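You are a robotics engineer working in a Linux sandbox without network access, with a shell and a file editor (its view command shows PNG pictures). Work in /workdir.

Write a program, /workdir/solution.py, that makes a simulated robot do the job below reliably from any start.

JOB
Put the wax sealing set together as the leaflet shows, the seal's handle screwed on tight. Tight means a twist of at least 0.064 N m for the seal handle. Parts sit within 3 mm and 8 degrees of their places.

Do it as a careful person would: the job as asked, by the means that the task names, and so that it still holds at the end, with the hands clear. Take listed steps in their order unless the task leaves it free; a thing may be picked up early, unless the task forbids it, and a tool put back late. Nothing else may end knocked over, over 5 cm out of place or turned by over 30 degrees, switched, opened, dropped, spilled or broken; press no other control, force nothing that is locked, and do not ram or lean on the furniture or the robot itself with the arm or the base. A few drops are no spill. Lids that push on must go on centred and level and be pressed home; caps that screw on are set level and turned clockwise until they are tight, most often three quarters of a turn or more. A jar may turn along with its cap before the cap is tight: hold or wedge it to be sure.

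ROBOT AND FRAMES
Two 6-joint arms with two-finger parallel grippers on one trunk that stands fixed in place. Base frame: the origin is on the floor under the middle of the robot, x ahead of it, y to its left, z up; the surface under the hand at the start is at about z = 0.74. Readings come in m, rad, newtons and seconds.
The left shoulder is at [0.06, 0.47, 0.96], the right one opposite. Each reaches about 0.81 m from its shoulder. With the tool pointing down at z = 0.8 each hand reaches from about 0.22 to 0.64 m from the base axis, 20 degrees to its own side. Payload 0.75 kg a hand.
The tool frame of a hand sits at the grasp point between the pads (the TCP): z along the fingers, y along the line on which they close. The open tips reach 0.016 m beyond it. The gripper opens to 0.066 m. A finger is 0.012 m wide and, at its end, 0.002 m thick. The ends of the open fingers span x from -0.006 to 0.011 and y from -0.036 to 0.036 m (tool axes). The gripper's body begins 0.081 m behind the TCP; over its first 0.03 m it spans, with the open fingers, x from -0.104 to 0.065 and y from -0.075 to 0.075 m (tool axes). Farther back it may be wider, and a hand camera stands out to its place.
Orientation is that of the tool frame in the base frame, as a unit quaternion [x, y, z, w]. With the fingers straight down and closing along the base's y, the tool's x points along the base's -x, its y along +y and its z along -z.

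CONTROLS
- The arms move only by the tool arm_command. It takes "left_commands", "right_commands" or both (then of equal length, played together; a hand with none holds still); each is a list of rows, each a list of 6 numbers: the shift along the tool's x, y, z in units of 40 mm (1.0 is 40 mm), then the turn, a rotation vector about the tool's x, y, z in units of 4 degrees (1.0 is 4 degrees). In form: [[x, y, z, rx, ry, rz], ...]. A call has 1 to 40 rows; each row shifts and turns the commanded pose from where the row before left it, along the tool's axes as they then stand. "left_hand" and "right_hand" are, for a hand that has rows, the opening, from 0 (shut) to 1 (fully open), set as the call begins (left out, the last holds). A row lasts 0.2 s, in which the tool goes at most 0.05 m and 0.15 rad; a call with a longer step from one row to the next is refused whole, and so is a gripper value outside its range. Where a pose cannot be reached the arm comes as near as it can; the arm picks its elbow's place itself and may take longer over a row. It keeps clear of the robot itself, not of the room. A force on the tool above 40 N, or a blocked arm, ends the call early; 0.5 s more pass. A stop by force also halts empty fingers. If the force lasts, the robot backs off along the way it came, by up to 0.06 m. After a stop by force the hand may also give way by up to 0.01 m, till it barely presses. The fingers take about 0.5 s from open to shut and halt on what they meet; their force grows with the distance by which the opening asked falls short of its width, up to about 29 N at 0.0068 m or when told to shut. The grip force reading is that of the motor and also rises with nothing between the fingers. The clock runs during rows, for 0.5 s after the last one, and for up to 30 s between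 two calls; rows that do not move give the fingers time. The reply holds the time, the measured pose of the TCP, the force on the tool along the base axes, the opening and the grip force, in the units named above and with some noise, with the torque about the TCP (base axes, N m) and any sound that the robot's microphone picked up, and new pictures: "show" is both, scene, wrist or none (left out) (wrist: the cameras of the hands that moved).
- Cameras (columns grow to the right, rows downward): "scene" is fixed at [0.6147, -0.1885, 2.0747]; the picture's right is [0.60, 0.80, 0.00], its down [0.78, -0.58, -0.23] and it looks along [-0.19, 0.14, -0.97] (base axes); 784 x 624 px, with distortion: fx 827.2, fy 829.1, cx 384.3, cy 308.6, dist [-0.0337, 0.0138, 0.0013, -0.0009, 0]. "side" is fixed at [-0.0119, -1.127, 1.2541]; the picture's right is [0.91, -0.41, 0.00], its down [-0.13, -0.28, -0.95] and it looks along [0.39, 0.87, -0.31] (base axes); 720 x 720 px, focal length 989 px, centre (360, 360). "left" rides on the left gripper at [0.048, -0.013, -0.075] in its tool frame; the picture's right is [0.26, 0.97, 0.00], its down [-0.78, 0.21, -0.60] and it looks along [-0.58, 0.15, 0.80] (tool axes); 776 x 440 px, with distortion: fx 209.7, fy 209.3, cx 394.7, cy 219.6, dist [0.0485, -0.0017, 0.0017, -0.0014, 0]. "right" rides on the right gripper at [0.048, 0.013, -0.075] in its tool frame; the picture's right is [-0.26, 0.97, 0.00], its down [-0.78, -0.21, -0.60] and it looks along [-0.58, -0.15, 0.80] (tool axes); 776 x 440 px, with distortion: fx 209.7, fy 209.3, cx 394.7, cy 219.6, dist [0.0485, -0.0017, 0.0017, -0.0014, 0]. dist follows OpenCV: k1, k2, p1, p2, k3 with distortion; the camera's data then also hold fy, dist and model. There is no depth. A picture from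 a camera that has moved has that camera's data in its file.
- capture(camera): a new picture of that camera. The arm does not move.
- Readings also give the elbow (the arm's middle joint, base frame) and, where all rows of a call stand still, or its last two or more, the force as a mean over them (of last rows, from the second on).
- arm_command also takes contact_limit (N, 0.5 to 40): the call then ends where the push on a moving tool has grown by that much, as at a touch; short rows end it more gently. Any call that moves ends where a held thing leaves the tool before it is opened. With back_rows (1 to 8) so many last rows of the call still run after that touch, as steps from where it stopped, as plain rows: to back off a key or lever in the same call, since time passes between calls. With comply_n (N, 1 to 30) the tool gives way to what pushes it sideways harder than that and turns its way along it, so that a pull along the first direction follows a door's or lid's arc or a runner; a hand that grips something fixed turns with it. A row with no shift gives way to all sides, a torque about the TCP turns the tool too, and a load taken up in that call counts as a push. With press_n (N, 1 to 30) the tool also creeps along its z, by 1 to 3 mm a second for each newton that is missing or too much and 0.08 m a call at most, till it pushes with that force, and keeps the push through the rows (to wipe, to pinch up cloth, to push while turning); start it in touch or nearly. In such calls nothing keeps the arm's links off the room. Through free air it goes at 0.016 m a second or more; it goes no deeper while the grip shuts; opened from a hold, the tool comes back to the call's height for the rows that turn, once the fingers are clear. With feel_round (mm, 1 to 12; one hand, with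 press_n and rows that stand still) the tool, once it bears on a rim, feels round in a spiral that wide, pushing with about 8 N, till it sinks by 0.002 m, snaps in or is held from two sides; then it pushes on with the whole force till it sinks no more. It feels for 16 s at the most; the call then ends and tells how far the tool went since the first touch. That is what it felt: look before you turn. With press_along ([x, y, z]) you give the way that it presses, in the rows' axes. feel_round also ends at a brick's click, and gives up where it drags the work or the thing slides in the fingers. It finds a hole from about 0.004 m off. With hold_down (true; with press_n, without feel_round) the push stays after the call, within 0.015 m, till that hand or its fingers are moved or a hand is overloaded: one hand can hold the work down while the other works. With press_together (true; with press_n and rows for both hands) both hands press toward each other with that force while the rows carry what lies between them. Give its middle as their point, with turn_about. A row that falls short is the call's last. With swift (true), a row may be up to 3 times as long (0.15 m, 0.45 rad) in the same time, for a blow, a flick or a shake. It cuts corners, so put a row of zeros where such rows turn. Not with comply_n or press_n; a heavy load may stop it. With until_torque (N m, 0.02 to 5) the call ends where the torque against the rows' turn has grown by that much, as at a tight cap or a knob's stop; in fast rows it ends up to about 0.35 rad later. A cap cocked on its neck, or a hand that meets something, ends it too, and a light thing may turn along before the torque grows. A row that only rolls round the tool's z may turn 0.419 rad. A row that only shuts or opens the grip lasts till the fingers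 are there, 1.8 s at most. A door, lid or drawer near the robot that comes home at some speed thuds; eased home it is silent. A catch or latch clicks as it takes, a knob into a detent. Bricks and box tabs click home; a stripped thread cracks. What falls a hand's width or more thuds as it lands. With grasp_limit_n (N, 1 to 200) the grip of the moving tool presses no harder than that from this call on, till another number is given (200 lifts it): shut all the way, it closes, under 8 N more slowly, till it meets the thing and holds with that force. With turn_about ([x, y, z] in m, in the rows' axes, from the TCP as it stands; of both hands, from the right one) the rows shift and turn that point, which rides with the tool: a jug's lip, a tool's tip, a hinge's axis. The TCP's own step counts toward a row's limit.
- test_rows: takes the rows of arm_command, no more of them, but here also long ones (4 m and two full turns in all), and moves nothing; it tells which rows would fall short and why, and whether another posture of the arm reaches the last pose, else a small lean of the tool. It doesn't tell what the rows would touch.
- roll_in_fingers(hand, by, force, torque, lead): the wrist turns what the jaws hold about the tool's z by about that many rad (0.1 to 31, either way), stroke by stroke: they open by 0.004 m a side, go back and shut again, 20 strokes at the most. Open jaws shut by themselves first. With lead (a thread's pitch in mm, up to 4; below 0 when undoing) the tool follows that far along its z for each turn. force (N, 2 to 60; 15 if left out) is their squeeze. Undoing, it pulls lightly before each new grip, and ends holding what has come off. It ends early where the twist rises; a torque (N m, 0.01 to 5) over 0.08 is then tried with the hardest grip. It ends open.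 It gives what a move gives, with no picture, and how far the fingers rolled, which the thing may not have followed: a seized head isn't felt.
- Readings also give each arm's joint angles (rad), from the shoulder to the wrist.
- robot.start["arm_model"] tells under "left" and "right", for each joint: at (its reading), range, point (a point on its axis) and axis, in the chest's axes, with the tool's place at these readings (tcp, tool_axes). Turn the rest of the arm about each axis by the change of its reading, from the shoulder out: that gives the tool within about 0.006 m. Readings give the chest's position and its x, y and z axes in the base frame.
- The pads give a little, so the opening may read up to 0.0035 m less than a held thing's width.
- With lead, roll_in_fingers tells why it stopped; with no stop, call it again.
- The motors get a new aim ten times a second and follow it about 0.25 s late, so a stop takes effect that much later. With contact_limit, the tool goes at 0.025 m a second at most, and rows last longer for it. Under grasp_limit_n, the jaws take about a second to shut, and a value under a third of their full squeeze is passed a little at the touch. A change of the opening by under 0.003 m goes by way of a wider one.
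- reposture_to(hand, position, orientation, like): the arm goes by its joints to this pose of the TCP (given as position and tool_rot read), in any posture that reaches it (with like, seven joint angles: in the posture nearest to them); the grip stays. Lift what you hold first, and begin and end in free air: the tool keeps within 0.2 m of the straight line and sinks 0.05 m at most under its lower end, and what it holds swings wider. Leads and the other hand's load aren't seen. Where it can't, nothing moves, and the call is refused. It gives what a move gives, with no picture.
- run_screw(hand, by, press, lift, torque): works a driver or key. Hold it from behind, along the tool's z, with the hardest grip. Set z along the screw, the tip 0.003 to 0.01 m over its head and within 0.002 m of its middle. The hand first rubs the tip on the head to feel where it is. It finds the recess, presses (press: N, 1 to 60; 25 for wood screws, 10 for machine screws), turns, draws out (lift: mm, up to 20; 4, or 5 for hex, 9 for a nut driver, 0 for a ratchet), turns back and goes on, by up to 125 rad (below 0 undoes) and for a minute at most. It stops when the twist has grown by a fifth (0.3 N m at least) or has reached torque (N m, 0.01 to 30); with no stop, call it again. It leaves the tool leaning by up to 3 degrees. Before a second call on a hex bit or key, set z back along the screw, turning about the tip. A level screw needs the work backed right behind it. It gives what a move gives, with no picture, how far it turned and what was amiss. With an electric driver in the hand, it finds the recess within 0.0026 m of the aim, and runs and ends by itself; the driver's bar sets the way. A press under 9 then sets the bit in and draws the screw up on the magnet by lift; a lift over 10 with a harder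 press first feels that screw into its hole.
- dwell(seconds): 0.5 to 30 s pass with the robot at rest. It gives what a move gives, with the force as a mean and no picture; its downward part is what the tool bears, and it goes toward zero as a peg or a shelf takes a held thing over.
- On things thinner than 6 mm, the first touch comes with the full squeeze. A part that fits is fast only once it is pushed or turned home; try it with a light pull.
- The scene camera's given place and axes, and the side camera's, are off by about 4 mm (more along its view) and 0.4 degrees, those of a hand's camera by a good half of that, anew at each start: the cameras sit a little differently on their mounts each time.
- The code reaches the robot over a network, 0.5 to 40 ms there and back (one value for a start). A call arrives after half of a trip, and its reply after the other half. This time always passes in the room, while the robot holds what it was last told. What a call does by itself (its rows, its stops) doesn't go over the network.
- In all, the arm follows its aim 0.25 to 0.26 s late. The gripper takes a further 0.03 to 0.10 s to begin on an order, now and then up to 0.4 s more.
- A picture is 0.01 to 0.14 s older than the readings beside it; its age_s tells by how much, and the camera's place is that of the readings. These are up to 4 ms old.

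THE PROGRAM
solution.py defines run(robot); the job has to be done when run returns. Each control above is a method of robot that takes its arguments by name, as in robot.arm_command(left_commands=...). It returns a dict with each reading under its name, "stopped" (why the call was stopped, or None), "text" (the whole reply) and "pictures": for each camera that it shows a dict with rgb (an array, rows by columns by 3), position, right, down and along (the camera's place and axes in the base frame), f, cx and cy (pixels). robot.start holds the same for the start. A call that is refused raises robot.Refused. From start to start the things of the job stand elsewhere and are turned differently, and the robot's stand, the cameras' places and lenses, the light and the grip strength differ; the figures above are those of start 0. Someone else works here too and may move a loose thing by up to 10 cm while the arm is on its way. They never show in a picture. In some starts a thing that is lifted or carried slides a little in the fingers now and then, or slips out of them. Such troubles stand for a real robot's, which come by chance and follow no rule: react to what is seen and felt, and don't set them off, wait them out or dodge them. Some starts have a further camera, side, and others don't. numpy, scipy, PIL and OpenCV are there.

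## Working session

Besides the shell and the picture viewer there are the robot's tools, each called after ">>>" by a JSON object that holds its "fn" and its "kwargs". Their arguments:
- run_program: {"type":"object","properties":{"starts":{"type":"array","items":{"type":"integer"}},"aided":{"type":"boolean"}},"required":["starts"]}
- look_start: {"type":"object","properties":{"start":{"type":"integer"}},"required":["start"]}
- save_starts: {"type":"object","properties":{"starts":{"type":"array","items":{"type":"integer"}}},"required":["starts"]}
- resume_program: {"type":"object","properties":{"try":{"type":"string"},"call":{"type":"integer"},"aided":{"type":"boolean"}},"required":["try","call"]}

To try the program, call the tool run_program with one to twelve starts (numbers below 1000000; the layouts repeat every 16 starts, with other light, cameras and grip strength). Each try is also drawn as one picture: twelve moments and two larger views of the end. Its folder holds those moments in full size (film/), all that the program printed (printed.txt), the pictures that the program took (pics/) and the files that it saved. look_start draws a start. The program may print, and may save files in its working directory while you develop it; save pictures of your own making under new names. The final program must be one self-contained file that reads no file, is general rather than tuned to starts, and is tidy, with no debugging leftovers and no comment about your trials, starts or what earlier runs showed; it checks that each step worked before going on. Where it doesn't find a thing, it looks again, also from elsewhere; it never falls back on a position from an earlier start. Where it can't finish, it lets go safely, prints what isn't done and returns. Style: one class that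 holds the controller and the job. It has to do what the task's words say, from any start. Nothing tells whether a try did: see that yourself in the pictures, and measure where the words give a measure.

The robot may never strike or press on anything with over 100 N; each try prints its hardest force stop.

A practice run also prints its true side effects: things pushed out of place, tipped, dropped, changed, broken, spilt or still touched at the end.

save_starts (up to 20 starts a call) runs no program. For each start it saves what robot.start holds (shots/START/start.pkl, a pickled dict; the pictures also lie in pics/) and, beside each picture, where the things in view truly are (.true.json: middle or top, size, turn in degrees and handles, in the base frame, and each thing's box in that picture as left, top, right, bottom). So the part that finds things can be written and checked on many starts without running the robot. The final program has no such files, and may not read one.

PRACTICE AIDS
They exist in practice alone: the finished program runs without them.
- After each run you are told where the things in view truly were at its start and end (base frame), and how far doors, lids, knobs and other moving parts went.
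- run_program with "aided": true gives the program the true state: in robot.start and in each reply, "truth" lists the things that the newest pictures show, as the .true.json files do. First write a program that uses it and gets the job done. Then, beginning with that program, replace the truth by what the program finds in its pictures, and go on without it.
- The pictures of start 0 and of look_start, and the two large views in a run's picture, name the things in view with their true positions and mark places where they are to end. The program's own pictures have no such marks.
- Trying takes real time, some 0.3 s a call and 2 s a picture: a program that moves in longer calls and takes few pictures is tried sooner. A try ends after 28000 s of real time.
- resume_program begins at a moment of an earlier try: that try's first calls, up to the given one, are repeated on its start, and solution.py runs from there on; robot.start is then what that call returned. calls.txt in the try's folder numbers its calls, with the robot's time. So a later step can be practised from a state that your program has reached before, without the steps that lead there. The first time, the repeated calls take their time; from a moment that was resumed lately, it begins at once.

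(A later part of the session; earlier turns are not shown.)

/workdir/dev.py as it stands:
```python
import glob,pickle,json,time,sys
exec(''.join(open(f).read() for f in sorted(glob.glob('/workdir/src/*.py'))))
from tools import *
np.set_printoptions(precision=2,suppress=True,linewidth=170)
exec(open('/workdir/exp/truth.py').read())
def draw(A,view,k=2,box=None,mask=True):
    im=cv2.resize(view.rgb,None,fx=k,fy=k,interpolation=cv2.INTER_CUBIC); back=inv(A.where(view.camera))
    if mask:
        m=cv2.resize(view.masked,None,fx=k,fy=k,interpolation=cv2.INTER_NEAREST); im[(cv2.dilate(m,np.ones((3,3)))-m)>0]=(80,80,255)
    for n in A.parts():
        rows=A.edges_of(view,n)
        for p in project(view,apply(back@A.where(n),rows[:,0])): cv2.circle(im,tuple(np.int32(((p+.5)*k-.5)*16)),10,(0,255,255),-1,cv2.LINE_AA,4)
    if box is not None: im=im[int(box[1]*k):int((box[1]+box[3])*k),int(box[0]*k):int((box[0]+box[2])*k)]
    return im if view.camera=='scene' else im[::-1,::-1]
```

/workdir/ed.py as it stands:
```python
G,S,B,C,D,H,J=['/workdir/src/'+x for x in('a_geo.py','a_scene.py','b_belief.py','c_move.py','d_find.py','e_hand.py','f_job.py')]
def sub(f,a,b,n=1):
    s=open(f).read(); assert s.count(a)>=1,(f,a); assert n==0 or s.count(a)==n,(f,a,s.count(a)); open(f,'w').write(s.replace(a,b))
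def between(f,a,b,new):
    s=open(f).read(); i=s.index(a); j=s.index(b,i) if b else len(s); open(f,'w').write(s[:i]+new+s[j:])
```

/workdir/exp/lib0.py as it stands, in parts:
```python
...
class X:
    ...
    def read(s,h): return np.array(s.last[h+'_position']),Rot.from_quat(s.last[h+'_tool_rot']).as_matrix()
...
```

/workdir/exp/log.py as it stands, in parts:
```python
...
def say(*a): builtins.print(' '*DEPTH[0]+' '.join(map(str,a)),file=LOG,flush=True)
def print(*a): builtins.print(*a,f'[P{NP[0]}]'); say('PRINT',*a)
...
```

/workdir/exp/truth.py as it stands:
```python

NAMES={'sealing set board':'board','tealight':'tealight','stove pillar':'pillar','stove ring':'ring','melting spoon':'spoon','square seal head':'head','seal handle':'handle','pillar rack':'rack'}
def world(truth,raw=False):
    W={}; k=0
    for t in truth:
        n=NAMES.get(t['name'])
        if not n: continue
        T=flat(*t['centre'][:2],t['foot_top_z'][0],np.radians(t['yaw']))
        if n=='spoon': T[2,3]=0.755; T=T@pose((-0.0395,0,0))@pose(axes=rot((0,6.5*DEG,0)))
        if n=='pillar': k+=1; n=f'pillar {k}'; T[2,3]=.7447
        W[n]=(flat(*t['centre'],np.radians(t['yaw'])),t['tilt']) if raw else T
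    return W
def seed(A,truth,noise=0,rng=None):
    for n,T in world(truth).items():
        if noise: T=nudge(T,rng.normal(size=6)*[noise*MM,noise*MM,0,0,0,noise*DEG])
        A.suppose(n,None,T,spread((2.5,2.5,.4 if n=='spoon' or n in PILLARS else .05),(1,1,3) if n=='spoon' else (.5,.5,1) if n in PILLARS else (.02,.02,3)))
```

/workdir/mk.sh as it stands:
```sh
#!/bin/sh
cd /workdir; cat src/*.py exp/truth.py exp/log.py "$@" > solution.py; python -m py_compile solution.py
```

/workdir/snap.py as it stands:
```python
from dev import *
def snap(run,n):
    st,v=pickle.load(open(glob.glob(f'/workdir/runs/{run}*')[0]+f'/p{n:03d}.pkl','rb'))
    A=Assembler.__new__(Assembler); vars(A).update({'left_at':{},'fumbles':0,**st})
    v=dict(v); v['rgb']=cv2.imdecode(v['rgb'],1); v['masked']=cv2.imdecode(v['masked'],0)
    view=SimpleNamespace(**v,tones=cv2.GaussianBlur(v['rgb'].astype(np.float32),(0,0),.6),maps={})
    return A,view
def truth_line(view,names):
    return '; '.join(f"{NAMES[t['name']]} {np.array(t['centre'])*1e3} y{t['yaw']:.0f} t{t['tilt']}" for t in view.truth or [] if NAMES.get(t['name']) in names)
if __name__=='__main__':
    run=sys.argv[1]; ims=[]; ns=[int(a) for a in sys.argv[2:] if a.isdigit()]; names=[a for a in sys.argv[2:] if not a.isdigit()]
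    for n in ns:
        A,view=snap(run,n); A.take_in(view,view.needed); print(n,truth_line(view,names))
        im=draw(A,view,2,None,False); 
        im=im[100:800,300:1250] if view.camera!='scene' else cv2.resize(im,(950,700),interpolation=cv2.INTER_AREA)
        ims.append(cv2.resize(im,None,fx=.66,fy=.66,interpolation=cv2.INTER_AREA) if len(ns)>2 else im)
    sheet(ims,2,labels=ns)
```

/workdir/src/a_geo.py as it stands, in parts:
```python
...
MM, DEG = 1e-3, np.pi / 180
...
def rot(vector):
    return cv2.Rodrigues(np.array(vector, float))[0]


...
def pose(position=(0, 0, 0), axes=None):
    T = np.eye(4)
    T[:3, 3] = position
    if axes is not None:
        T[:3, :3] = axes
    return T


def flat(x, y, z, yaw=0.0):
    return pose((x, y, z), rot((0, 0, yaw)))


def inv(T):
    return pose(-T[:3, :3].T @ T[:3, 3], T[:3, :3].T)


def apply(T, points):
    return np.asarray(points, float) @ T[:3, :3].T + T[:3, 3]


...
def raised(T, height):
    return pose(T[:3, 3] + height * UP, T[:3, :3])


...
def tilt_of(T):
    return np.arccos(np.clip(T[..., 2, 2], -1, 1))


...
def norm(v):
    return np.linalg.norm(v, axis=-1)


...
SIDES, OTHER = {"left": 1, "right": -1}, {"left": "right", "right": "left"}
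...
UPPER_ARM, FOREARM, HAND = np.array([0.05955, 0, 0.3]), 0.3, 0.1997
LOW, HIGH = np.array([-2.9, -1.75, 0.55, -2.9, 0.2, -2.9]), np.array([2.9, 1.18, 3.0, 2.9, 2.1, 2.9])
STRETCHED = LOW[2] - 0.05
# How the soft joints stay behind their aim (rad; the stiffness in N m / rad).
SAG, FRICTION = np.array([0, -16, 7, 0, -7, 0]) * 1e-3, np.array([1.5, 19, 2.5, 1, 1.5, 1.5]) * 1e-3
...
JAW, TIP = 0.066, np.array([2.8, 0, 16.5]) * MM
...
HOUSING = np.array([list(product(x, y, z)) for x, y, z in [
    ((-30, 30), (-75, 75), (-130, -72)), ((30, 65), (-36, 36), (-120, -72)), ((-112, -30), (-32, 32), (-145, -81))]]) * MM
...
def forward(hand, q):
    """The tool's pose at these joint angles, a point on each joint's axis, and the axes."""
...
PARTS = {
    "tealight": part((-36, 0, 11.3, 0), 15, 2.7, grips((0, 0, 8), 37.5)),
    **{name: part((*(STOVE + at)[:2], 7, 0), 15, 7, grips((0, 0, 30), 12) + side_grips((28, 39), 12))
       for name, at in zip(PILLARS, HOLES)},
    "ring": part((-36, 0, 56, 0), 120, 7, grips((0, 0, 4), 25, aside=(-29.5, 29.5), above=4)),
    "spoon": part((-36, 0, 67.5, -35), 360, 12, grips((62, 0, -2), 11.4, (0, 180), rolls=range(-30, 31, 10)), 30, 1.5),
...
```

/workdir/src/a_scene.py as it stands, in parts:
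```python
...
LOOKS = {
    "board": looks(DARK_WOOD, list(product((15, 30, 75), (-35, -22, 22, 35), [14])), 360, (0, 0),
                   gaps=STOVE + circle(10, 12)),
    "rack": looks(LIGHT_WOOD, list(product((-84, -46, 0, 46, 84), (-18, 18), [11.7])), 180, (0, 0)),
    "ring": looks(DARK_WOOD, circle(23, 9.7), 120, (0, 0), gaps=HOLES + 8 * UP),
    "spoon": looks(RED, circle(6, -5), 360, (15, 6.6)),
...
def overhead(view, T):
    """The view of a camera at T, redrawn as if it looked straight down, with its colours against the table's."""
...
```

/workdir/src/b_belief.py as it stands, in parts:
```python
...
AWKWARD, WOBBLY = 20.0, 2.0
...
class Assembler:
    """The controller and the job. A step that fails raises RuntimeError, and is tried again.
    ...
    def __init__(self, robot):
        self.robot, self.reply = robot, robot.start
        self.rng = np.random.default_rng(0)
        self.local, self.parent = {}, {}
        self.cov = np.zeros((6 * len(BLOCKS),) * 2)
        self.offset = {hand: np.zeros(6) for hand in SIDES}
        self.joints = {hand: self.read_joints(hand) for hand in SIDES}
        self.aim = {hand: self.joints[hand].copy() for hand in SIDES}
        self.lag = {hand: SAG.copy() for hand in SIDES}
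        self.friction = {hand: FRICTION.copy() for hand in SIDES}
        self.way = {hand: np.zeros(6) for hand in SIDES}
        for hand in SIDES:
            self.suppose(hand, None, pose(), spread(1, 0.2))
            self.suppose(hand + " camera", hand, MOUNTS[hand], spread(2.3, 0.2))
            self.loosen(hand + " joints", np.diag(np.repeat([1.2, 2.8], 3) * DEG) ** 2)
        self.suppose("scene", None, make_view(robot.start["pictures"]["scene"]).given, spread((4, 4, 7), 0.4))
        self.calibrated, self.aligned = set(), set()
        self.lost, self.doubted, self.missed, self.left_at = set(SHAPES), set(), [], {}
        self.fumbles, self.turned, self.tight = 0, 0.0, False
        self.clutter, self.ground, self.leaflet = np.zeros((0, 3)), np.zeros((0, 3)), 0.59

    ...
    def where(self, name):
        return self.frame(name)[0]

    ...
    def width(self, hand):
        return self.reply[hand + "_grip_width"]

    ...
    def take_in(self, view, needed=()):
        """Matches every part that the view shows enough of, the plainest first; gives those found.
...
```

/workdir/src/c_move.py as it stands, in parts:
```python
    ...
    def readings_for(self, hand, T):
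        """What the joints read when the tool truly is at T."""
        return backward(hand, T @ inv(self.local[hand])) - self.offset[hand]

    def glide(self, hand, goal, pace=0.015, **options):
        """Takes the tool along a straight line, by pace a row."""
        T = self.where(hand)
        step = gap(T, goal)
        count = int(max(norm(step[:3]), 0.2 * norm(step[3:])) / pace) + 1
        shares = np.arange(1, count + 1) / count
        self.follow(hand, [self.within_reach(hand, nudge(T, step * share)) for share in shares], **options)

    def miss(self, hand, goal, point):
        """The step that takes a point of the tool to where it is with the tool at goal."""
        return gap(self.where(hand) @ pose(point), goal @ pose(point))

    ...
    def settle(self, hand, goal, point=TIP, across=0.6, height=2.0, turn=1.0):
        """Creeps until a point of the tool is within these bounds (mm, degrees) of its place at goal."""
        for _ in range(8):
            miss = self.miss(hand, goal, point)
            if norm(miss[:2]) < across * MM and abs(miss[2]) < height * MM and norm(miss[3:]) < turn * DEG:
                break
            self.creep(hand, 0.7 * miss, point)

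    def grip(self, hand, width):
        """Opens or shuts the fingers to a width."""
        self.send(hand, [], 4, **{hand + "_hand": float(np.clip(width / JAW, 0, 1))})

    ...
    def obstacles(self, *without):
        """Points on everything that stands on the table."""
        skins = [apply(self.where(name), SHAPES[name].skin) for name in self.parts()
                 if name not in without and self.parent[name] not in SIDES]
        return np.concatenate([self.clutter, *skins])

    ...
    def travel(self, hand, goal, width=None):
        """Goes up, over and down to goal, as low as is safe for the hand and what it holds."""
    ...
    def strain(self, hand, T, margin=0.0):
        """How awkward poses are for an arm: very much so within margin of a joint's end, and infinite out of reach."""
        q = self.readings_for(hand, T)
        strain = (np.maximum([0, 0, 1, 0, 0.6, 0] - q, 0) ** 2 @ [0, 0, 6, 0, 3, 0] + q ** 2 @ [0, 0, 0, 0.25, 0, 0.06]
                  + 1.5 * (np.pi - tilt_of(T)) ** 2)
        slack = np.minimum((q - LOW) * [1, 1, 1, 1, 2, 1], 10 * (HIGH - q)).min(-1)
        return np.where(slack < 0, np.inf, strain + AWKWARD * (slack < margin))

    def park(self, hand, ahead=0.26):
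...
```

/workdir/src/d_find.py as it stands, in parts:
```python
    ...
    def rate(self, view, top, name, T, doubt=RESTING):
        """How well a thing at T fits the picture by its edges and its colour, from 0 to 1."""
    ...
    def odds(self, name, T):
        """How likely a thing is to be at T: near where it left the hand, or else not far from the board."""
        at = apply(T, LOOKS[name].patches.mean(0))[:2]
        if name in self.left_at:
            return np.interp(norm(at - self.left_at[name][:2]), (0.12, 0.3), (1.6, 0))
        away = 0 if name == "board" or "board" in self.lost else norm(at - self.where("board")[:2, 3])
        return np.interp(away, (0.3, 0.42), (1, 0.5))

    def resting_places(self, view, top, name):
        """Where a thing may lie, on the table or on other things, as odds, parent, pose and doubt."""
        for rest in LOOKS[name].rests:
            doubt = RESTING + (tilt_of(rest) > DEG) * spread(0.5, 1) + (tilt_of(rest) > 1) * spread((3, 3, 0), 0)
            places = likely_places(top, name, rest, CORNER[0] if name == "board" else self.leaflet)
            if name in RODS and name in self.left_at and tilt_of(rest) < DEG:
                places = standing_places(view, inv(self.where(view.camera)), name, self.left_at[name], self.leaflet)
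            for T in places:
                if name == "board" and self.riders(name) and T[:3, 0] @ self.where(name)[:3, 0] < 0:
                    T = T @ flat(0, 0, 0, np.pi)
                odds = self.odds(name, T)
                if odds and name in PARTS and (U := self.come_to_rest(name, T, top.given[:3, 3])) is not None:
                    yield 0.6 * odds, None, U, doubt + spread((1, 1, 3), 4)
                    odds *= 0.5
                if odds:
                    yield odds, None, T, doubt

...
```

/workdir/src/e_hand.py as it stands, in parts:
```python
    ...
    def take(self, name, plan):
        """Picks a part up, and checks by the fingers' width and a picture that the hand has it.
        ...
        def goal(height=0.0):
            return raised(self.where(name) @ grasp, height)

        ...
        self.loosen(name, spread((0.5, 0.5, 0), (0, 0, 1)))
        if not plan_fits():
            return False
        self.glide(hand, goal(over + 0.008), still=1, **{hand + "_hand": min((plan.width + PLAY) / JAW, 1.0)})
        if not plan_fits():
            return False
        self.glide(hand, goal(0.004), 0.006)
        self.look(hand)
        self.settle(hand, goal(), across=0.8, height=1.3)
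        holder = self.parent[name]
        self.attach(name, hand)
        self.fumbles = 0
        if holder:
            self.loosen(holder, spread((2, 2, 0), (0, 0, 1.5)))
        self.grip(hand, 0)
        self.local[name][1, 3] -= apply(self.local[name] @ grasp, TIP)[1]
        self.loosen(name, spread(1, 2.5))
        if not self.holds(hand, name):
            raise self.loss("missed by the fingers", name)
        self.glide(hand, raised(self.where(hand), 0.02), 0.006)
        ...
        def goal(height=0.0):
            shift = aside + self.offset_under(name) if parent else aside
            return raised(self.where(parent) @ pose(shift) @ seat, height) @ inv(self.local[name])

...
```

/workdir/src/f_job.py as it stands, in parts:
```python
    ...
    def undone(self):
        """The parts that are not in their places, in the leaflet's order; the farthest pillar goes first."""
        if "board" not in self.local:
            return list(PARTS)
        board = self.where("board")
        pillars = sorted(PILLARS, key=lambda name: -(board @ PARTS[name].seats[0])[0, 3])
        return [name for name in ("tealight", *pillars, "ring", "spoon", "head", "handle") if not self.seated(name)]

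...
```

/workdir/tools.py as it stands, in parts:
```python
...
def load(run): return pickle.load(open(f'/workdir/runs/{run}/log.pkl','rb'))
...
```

View /workdir/v/a.png

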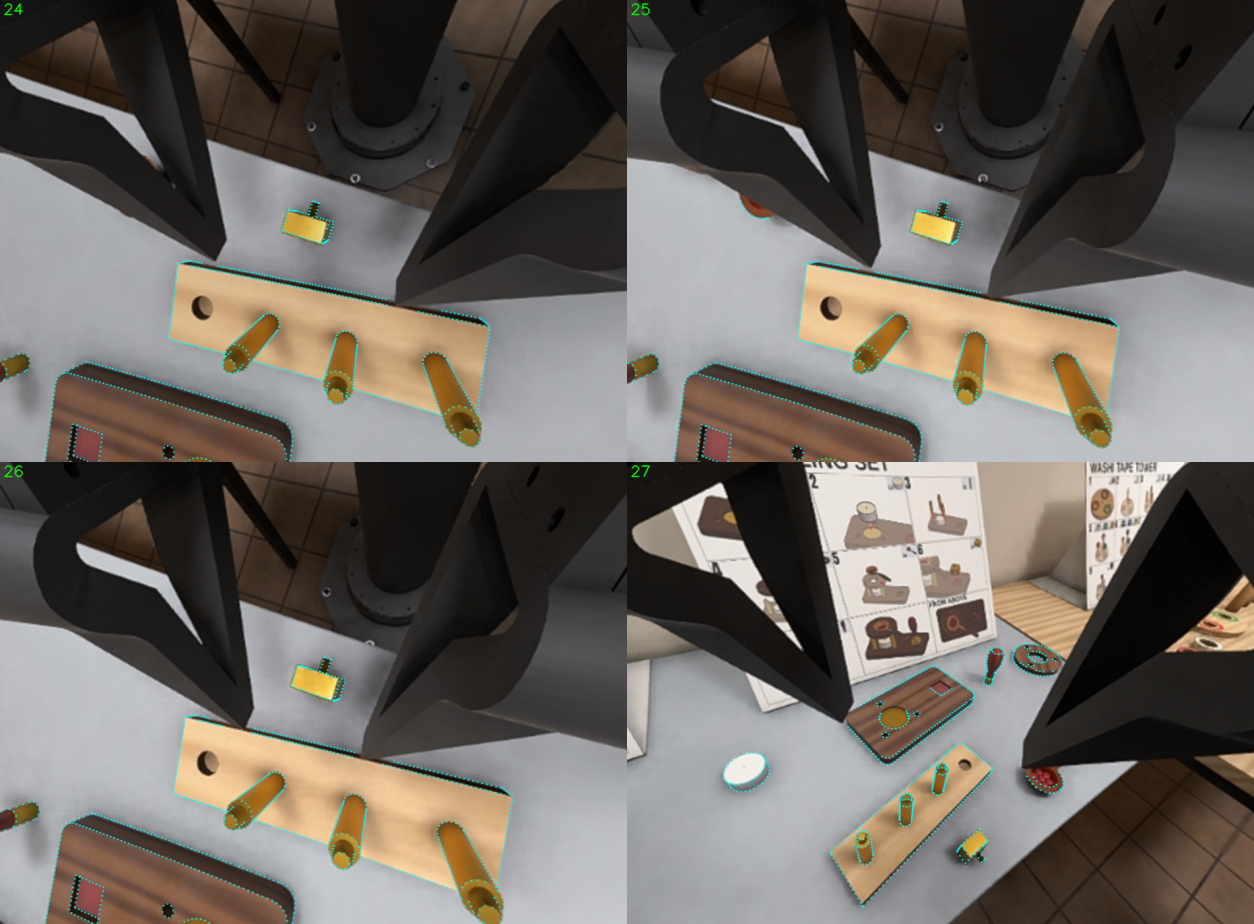

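```bash
cd /workdir && export OMP_NUM_THREADS=1 OPENBLAS_NUM_THREADS=1; cat > t51.py <<'EOF'
from snap import *
for n in (24,25,26):
    A,v=snap('034_start176',n); print(A.joints['left'].round(2).tolist(), A.aim['left'].round(2).tolist())
for run,n in [(156,1),(173,1),(175,1),(177,1),(178,1),(179,1),(174,1),(176,1),(178,7),(178,13),(177,13),(173,11),(176,11),(176,28),(173,10),(176,10),(177,12),(178,12),(176,37)]:
    A,v=snap(f'034_start{run}',n)
    if n==1: A,_=snap(f'034_start{run}',2)
    A.lost.add('head'); A.take_in(v); top=overhead(v,A.where(v.camera))
    rated=[(A.rate(v,top,'head',T,d),odds,T) for odds,p,T,d in A.resting_places(v,top,'head')]
    out=[]
    for lo,hi in((-1,30),(60,110),(120,160)):
        r=max([r for r in rated if lo<np.degrees(tilt_of(r[2]))<hi],key=lambda r:r[0]*r[1],default=None)
        out.append('%.2f %s'%(r[0]*r[1],(r[2][:2,3]*1e3).round()) if r else '-')
    print(run,n,v.camera,truth_line(v,['head']),out)
EOF
python t51.py; grep -h "robot's body" runs/03[0-3]*/log.txt | wc -l;  grep -l "robot's body" runs/03[0-3]*/log.txt
```

```text
[1.24, 0.59, 1.71, -0.96, 0.88, -1.1] [1.28, 0.64, 1.69, -0.99, 0.86, -1.13]
[1.24, 0.59, 1.71, -0.97, 0.88, -1.09] [1.31, 0.74, 1.67, -1.06, 0.83, -1.08]
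[1.22, 0.6, 1.71, -0.97, 0.85, -1.05] [1.31, 0.81, 1.64, -1.1, 0.78, -1.01]
156 1 scene head [419. 231. 750.] y-89 t0 ['0.88 [416. 231.]', '0.60 [417. 226.]', '0.67 [417. 234.]']
173 1 scene head [490. -54. 750.] y-76 t0 ['0.78 [485. -53.]', '0.37 [485. -51.]', '0.40 [484. -48.]']
175 1 scene head [571. 228. 750.] y-52 t0 ['0.72 [563. 224.]', '0.37 [558. 222.]', '0.81 [558. 220.]']
177 1 scene head [ 429. -224.  750.] y173 t0 ['0.40 [ 428. -225.]', '0.34 [ 530. -328.]', '0.47 [ 428. -221.]']
178 1 scene head [384. -67. 750.] y-164 t0 ['0.90 [380. -67.]', '0.51 [376. -67.]', '0.81 [381. -70.]']
179 1 scene head [ 439. -139.  750.] y122 t0 ['0.87 [ 444. -136.]', '0.68 [ 440. -138.]', '0.70 [ 446. -134.]']
174 1 scene head [371. -73. 750.] y-51 t0 ['0.44 [368. -68.]', '0.34 [360. -73.]', '0.40 [367. -67.]']
176 1 scene head [ 457. -146.  750.] y-77 t0 ['0.80 [ 462. -149.]', '0.12 [370. 127.]', '0.40 [ 461. -152.]']
178 7 scene head [411.  13. 750.] y-165 t0 ['0.35 [415.  15.]', '0.35 [421.  19.]', '0.22 [414.  16.]']
178 13 scene head [397.   5. 750.] y-168 t0 ['0.67 [402.   8.]', '0.25 [408.  10.]', '0.44 [401.   9.]']
177 13 scene head [ 419. -204.  749.] y94 t141 ['0.98 [ 421. -206.]', '0.52 [ 422. -213.]', '0.93 [ 426. -206.]']
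173 11 scene head [ 416. -212.  752.] y-123 t90 ['0.00 [ 252. -274.]', '0.57 [ 416. -218.]', '0.29 [ 528. -266.]']
176 11 scene head [ 396. -166.  752.] y22 t90 ['0.35 [ 407. -175.]', '0.79 [ 408. -175.]', '0.45 [ 403. -168.]']
176 28 scene head [328.  49. 752.] y93 t90 ['0.01 [429. 321.]', '0.62 [331.  52.]', '0.30 [338.  49.]']
173 10 right camera head [ 416. -212.  752.] y-123 t90 ['0.00 [ 413. -208.]', '1.01 [ 415. -219.]', '0.00 [ 424. -398.]']
176 10 right camera head [ 396. -166.  752.] y22 t90 ['0.00 [502.  30.]', '1.15 [ 403. -179.]', '0.00 [499.  23.]']
177 12 right camera head [ 419. -204.  749.] y94 t141 ['0.00 [ 423. -207.]', '0.02 [307.  26.]', '0.72 [ 421. -213.]']
178 12 left camera head [397.   5. 750.] y-168 t0 ['1.24 [403.   7.]', '0.00 [391.   7.]', '0.05 [ 524. -156.]']
176 37 left camera head [328.  49. 752.] y93 t90 ['0.00 [505.  46.]', '0.00 [376. 138.]', '0.35 [505.  46.]']
0
```

```bash
cd /workdir && export OMP_NUM_THREADS=1 OPENBLAS_NUM_THREADS=1; cat > t52.py <<'EOF'
from snap import *
for q in ([1.24, 0.59, 1.71, -0.96, 0.88, -1.1],[1.22, 0.6, 1.71, -0.97, 0.85, -1.05],[1.31, 0.81, 1.64, -1.1, 0.78, -1.01]):
    T,P,_=forward('left',q); print((P[[2,3]]*1e3).round().tolist(),(T[:3,3]*1e3).round(), (apply(T,HOUSING.reshape(-1,3))*1e3).round()[:,0].min())
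rows=[]
for f in sorted(glob.glob('runs/03[0-4]*/log.pkl')):
    for c,h,aim,q,R in pickle.load(open(f,'rb')):
        T,P,_=forward(h,q); w=P[3]
        rows.append((norm(w[:2]),f[5:17],h,(w*1e3).round().tolist(),q.round(2).tolist(),round(aim[1]-q[1],2)))
rows.sort(); seen=set()
for r in rows:
    if r[1] not in seen and len(seen)<12: seen.add(r[1]); print('%.3f'%r[0],*r[1:])
EOF
python t52.py
```

```text
[[130.0, 265.0, 1176.0], [203.0, 54.0, 976.0]] [334.  61. 826.] 151.0
[[135.0, 265.0, 1174.0], [211.0, 57.0, 972.0]] [341.  61. 820.] 159.0
[[127.0, 220.0, 1124.0], [176.0, 36.0, 893.0]] [308.  28. 743.] 127.0
0.211 034_start176 left [203.0, 55.0, 973.0] [1.24, 0.59, 1.72, -0.97, 0.89, -1.09] 0.05
0.253 033_start156 right [250.0, -39.0, 1020.0] [1.16, 0.59, 1.53, -0.7, 0.98, 1.63] -0.05
0.273 031_start95/ left [268.0, -52.0, 985.0] [1.19, 0.95, 0.96, -0.36, 0.98, 0.91] -0.04
0.287 030_start92/ right [284.0, 42.0, 983.0] [1.16, 0.94, 0.99, -0.52, 1.37, 1.96] 0.01
0.300 033_start146 right [298.0, 41.0, 1006.0] [1.14, 0.93, 0.93, -0.1, 0.89, 0.05] 0.0
0.303 032_start130 right [303.0, 12.0, 1033.0] [1.1, 0.79, 1.1, -0.08, 0.95, 0.01] 0.01
0.304 032_start141 right [293.0, -82.0, 1026.0] [1.03, 0.52, 1.63, -0.5, 0.66, 1.08] 0.01
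0.305 033_start152 right [300.0, 52.0, 929.0] [1.14, 1.11, 0.83, -0.44, 0.68, 0.74] 0.0
0.305 031_start104 right [300.0, 52.0, 973.0] [1.14, 1.04, 0.84, -0.42, 0.75, 0.71] 0.01
0.308 031_start100 right [307.0, 29.0, 1092.0] [1.11, 0.81, 0.86, -0.05, 1.18, 0.1] -0.03
0.308 031_start111 left [307.0, -26.0, 948.0] [1.11, 0.99, 1.02, 0.03, 0.71, -0.17] 0.01
0.310 030_start84/ right [309.0, 29.0, 1089.0] [1.11, 0.82, 0.86, -0.05, 1.19, 0.07] -0.02
```

```bash
cd /workdir && cat > /tmp/e.py <<'EOF'
from ed import *
sub(C,'''        """How awkward poses are for an arm: very much so within margin of a joint's end, and infinite out of reach."""
        q = self.readings_for(hand, T)
''','''        """How awkward poses are for an arm; infinite out of reach.

        Those near the trunk or within margin of a joint's end count heavily, and those like one at which a step
        failed count somewhat.
        """
        q = self.readings_for(hand, T)
''')
sub(C,'''        slack = np.minimum((q - LOW) * [1, 1, 1, 1, 2, 1], 10 * (HIGH - q)).min(-1)
        return np.where(slack < 0, np.inf, strain + AWKWARD * (slack < margin))
''','''        for U in self.failed_at[hand]:
            alike = np.clip((T[..., :3, :3] * U[:3, :3]).sum((-1, -2)) - 2.5, 0, None)
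            strain = strain + 3 * alike * (norm(T[..., :2, 3] - U[:2, 3]) < 0.04)
        slack = np.minimum((q - LOW) * [1, 1, 1, 1, 2, 1], 10 * (HIGH - q)).min(-1)
        cramped = (slack < margin) | (norm(T[..., :2, 3] - HAND * T[..., :2, 2]) < TRUNK)
        return np.where(slack < 0, np.inf, strain + AWKWARD * cramped)
''')
sub(G,'''STRETCHED = LOW[2] - 0.05
''','''# The elbow's angle at full stretch (rad), and how far the wrist keeps from the trunk's axis (m).
STRETCHED, TRUNK = LOW[2] - 0.05, 0.24
''')
sub(B,'''        self.way = {hand: np.zeros(6) for hand in SIDES}
''','''        self.way = {hand: np.zeros(6) for hand in SIDES}
        self.failed_at = {hand: [] for hand in SIDES}
''')
sub(J,'''        for hand in SIDES:
            self.lag[hand] = SAG.copy()
            if (name''','''        for hand in SIDES:
            self.failed_at[hand].append(self.where(hand))
            self.lag[hand] = SAG.copy()
            if (name''')
sub(H,'''        self.settle(hand, goal(), across=0.8, height=1.3)
''','''        self.settle(hand, goal(), across=0.8, height=1.3)
        if norm(self.miss(hand, goal(), TIP)[:3]) > 0.008:
            raise RuntimeError(f"the {hand} hand does not get to the {name}")
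''')
sub(D,'''        """Where a thing may lie, on the table or on other things, as odds, parent, pose and doubt."""
        for rest in LOOKS[name].rests:
''','''        """Where a thing may lie, on the table or on other things, as odds, parent, pose and doubt.

        Only a hand's camera is near enough to tell a toppled head from one that stands.
        """
        for rest in LOOKS[name].rests[:1 if name == "head" and view.camera == "scene" else None]:
''')
sub(D,'''                odds = self.odds(name, T)
''','''                odds = self.odds(name, T) * (0.7 if name == "head" and tilt_of(rest) > DEG else 1)
''')
EOF
python /tmp/e.py; grep -n "failed_at" src/*.py; sed -i "s/vars(A).update({'left_at':{},/vars(A).update({'failed_at':{'left':[],'right':[]},'left_at':{},/" snap.py
python - <<'EOF'
import re,glob
# largest miss left at the end of the settle before a grasp, in earlier runs
out=[]
for f in glob.glob('/workdir/runs/03[0-3]*/log.txt'):
    L=open(f).read().split('\n')
    for i,l in enumerate(L):
        if '>settle' in l and 'height=1.3' in l:
            j=i+1
            while L[j].strip().startswith('c '): j+=1
            if j-i>8: out.append((f[14:26],L[j-1].strip()))
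print(len(out)); [print(o) for o in out[:20]]
EOF
```

```text
src/b_belief.py:43:        self.failed_at = {hand: [] for hand in SIDES}
src/c_move.py:167:        for U in self.failed_at[hand]:
src/f_job.py:142:            self.failed_at[hand].append(self.where(hand))
46
('033_start152', 'c [-0.5 -0.7 -0.4] went [-1.8 -1.7 -2.2] F [ -7.  -13.6   2.7]')
('033_start155', 'c [-0.5 -0.8 -0.2] went [-1.5 -2.6 -2.6] F [ -8.  -14.1   0.7]')
('033_start151', 'c [ 0.3 -0.5  1.4] went [0.1 0.  0. ] F [-6.3  3.3  1.7]')
('033_start151', 'c [ 0.5 -0.3  0.6] went [ 0.2 -0.1 -0. ] F [-4.9 -8.5  1.5]')
('030_start110', 'c [ 0.2 -0.1  1.1] went [0.9 0.7 0.1] F [-3.   4.6  1.9]')
('033_start172', 'c [ 0.1 -0.3  1.4] went [ 0.5 -0.2  0.4] F [-7.   4.   3.1]')
('032_start142', 'c [0.7 0.2 1.4] went [ 0.1 -0.   0. ] F [-5.4  2.6  2.2]')
('032_start142', 'c [-0.8  0.5  0.7] went [-0.1  0.   0. ] F [4.4 1.4 5.9]')
('031_start125', 'c [ 0.7 -0.1  1. ] went [ 1.5 -0.   1. ] F [-11.    4.8   0.9]')
('032_start132', 'c [0.6 0.  1.4] went [ 0.3 -0.8 -0.4] F [-4.2 -3.1  2.9]')
('032_start132', 'c [0.  0.3 1.4] went [ 0.   0.1 -0. ] F [-2.6 -5.9  0.3]')
('030_start84/', 'c [ 0.7 -0.3  0.9] went [0.4 0.2 0.2] F [-5.9  4.2  2.4]')
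('030_start91/', 'c [0.4 0.8 1.1] went [ 0.4 -0.2  0.2] F [-5.5  1.2  3.8]')
('032_start135', 'c [ 0.3 -0.2  1.8] went [-0.1  0.1  0. ] F [-5.5  6.1  0.1]')
('032_start135', 'c [ 0.3 -0.3  1. ] went [ 1.  -0.8  1.9] F [-7.1 13.5  2.8]')
('031_start111', 'c [-0.5 -0.6  0.9] went [ 1.2 -0.9  0. ] F [-1.5 -3.5  2.9]')
('031_start111', 'c [-0.6 -0.4  0.8] went [-0.5 -0.7 -0.1] F [-1.5 -1.   2.6]')
('031_start111', 'c [ 0.4 -0.6  0. ] went [1.9 0.7 0.1] F [2.2 2.7 2.7]')
('030_start86/', 'c [-0.5  0.3  0.3] went [-0.6  0.9 -0. ] F [-1.1 -2.4  1.8]')
('030_start86/', 'c [1.9 1.  1.1] went [2.7 0.2 1.9] F [-5.7 -2.3  2.6]')
```

```bash
cd /workdir && cat > exp/tumble.py <<'EOF'


# ---- practice: when its turn comes, let the head fall tilted, then see whether the job gets done
_adv=Assembler.advance; DONE=[]; RNG=np.random.default_rng(int(time.time()*1e3)%100000); CAP=2200
def advance(s):
    if not DONE and not s.lost and len(s.aligned)==2 and s.undone()[:1]==['head'] and not any(map(s.held,SIDES)):
        best=SimpleNamespace(cost=np.inf); others=cKDTree(s.obstacles('head')[:,:2]); turns=inv(PARTS['head'].seats[0])@PARTS['head'].seats
        pitch=RNG.choice([70,90,110,120]); height=RNG.choice([.03,.05,.08])
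        for p in RNG.permutation(s.ground)[:200]:
            if others.query(p[:2])[0]>.03 and abs(p[1])<.25:
                place=flat(*p,RNG.uniform(0,6.28))@pose((0,0,height),rot((0,pitch*DEG,0)))
                plan=s.plan('head',s.where('head'),place@turns)
                if plan.cost<best.cost: best=plan; best.place=place@turns[plan.end]
        say('tumble',pitch,height,best.cost)
        if best.cost<20 and s.take('head',best):
            DONE.append(1); h=best.hand
            s.travel(h,best.place@inv(s.local['head']))
            s.grip(h,s.width(h)+.012); s.glide(h,raised(s.where(h),.06)); s.grip(h,0)
            raise RuntimeError(f'DROP {pitch} {height}')
        return
    _adv(s)
Assembler.advance=advance
EOF
./mk.sh exp/tumble.py; mkdir -p old/src_035; cp src/*.py old/src_035
```

```text
(no output)
```

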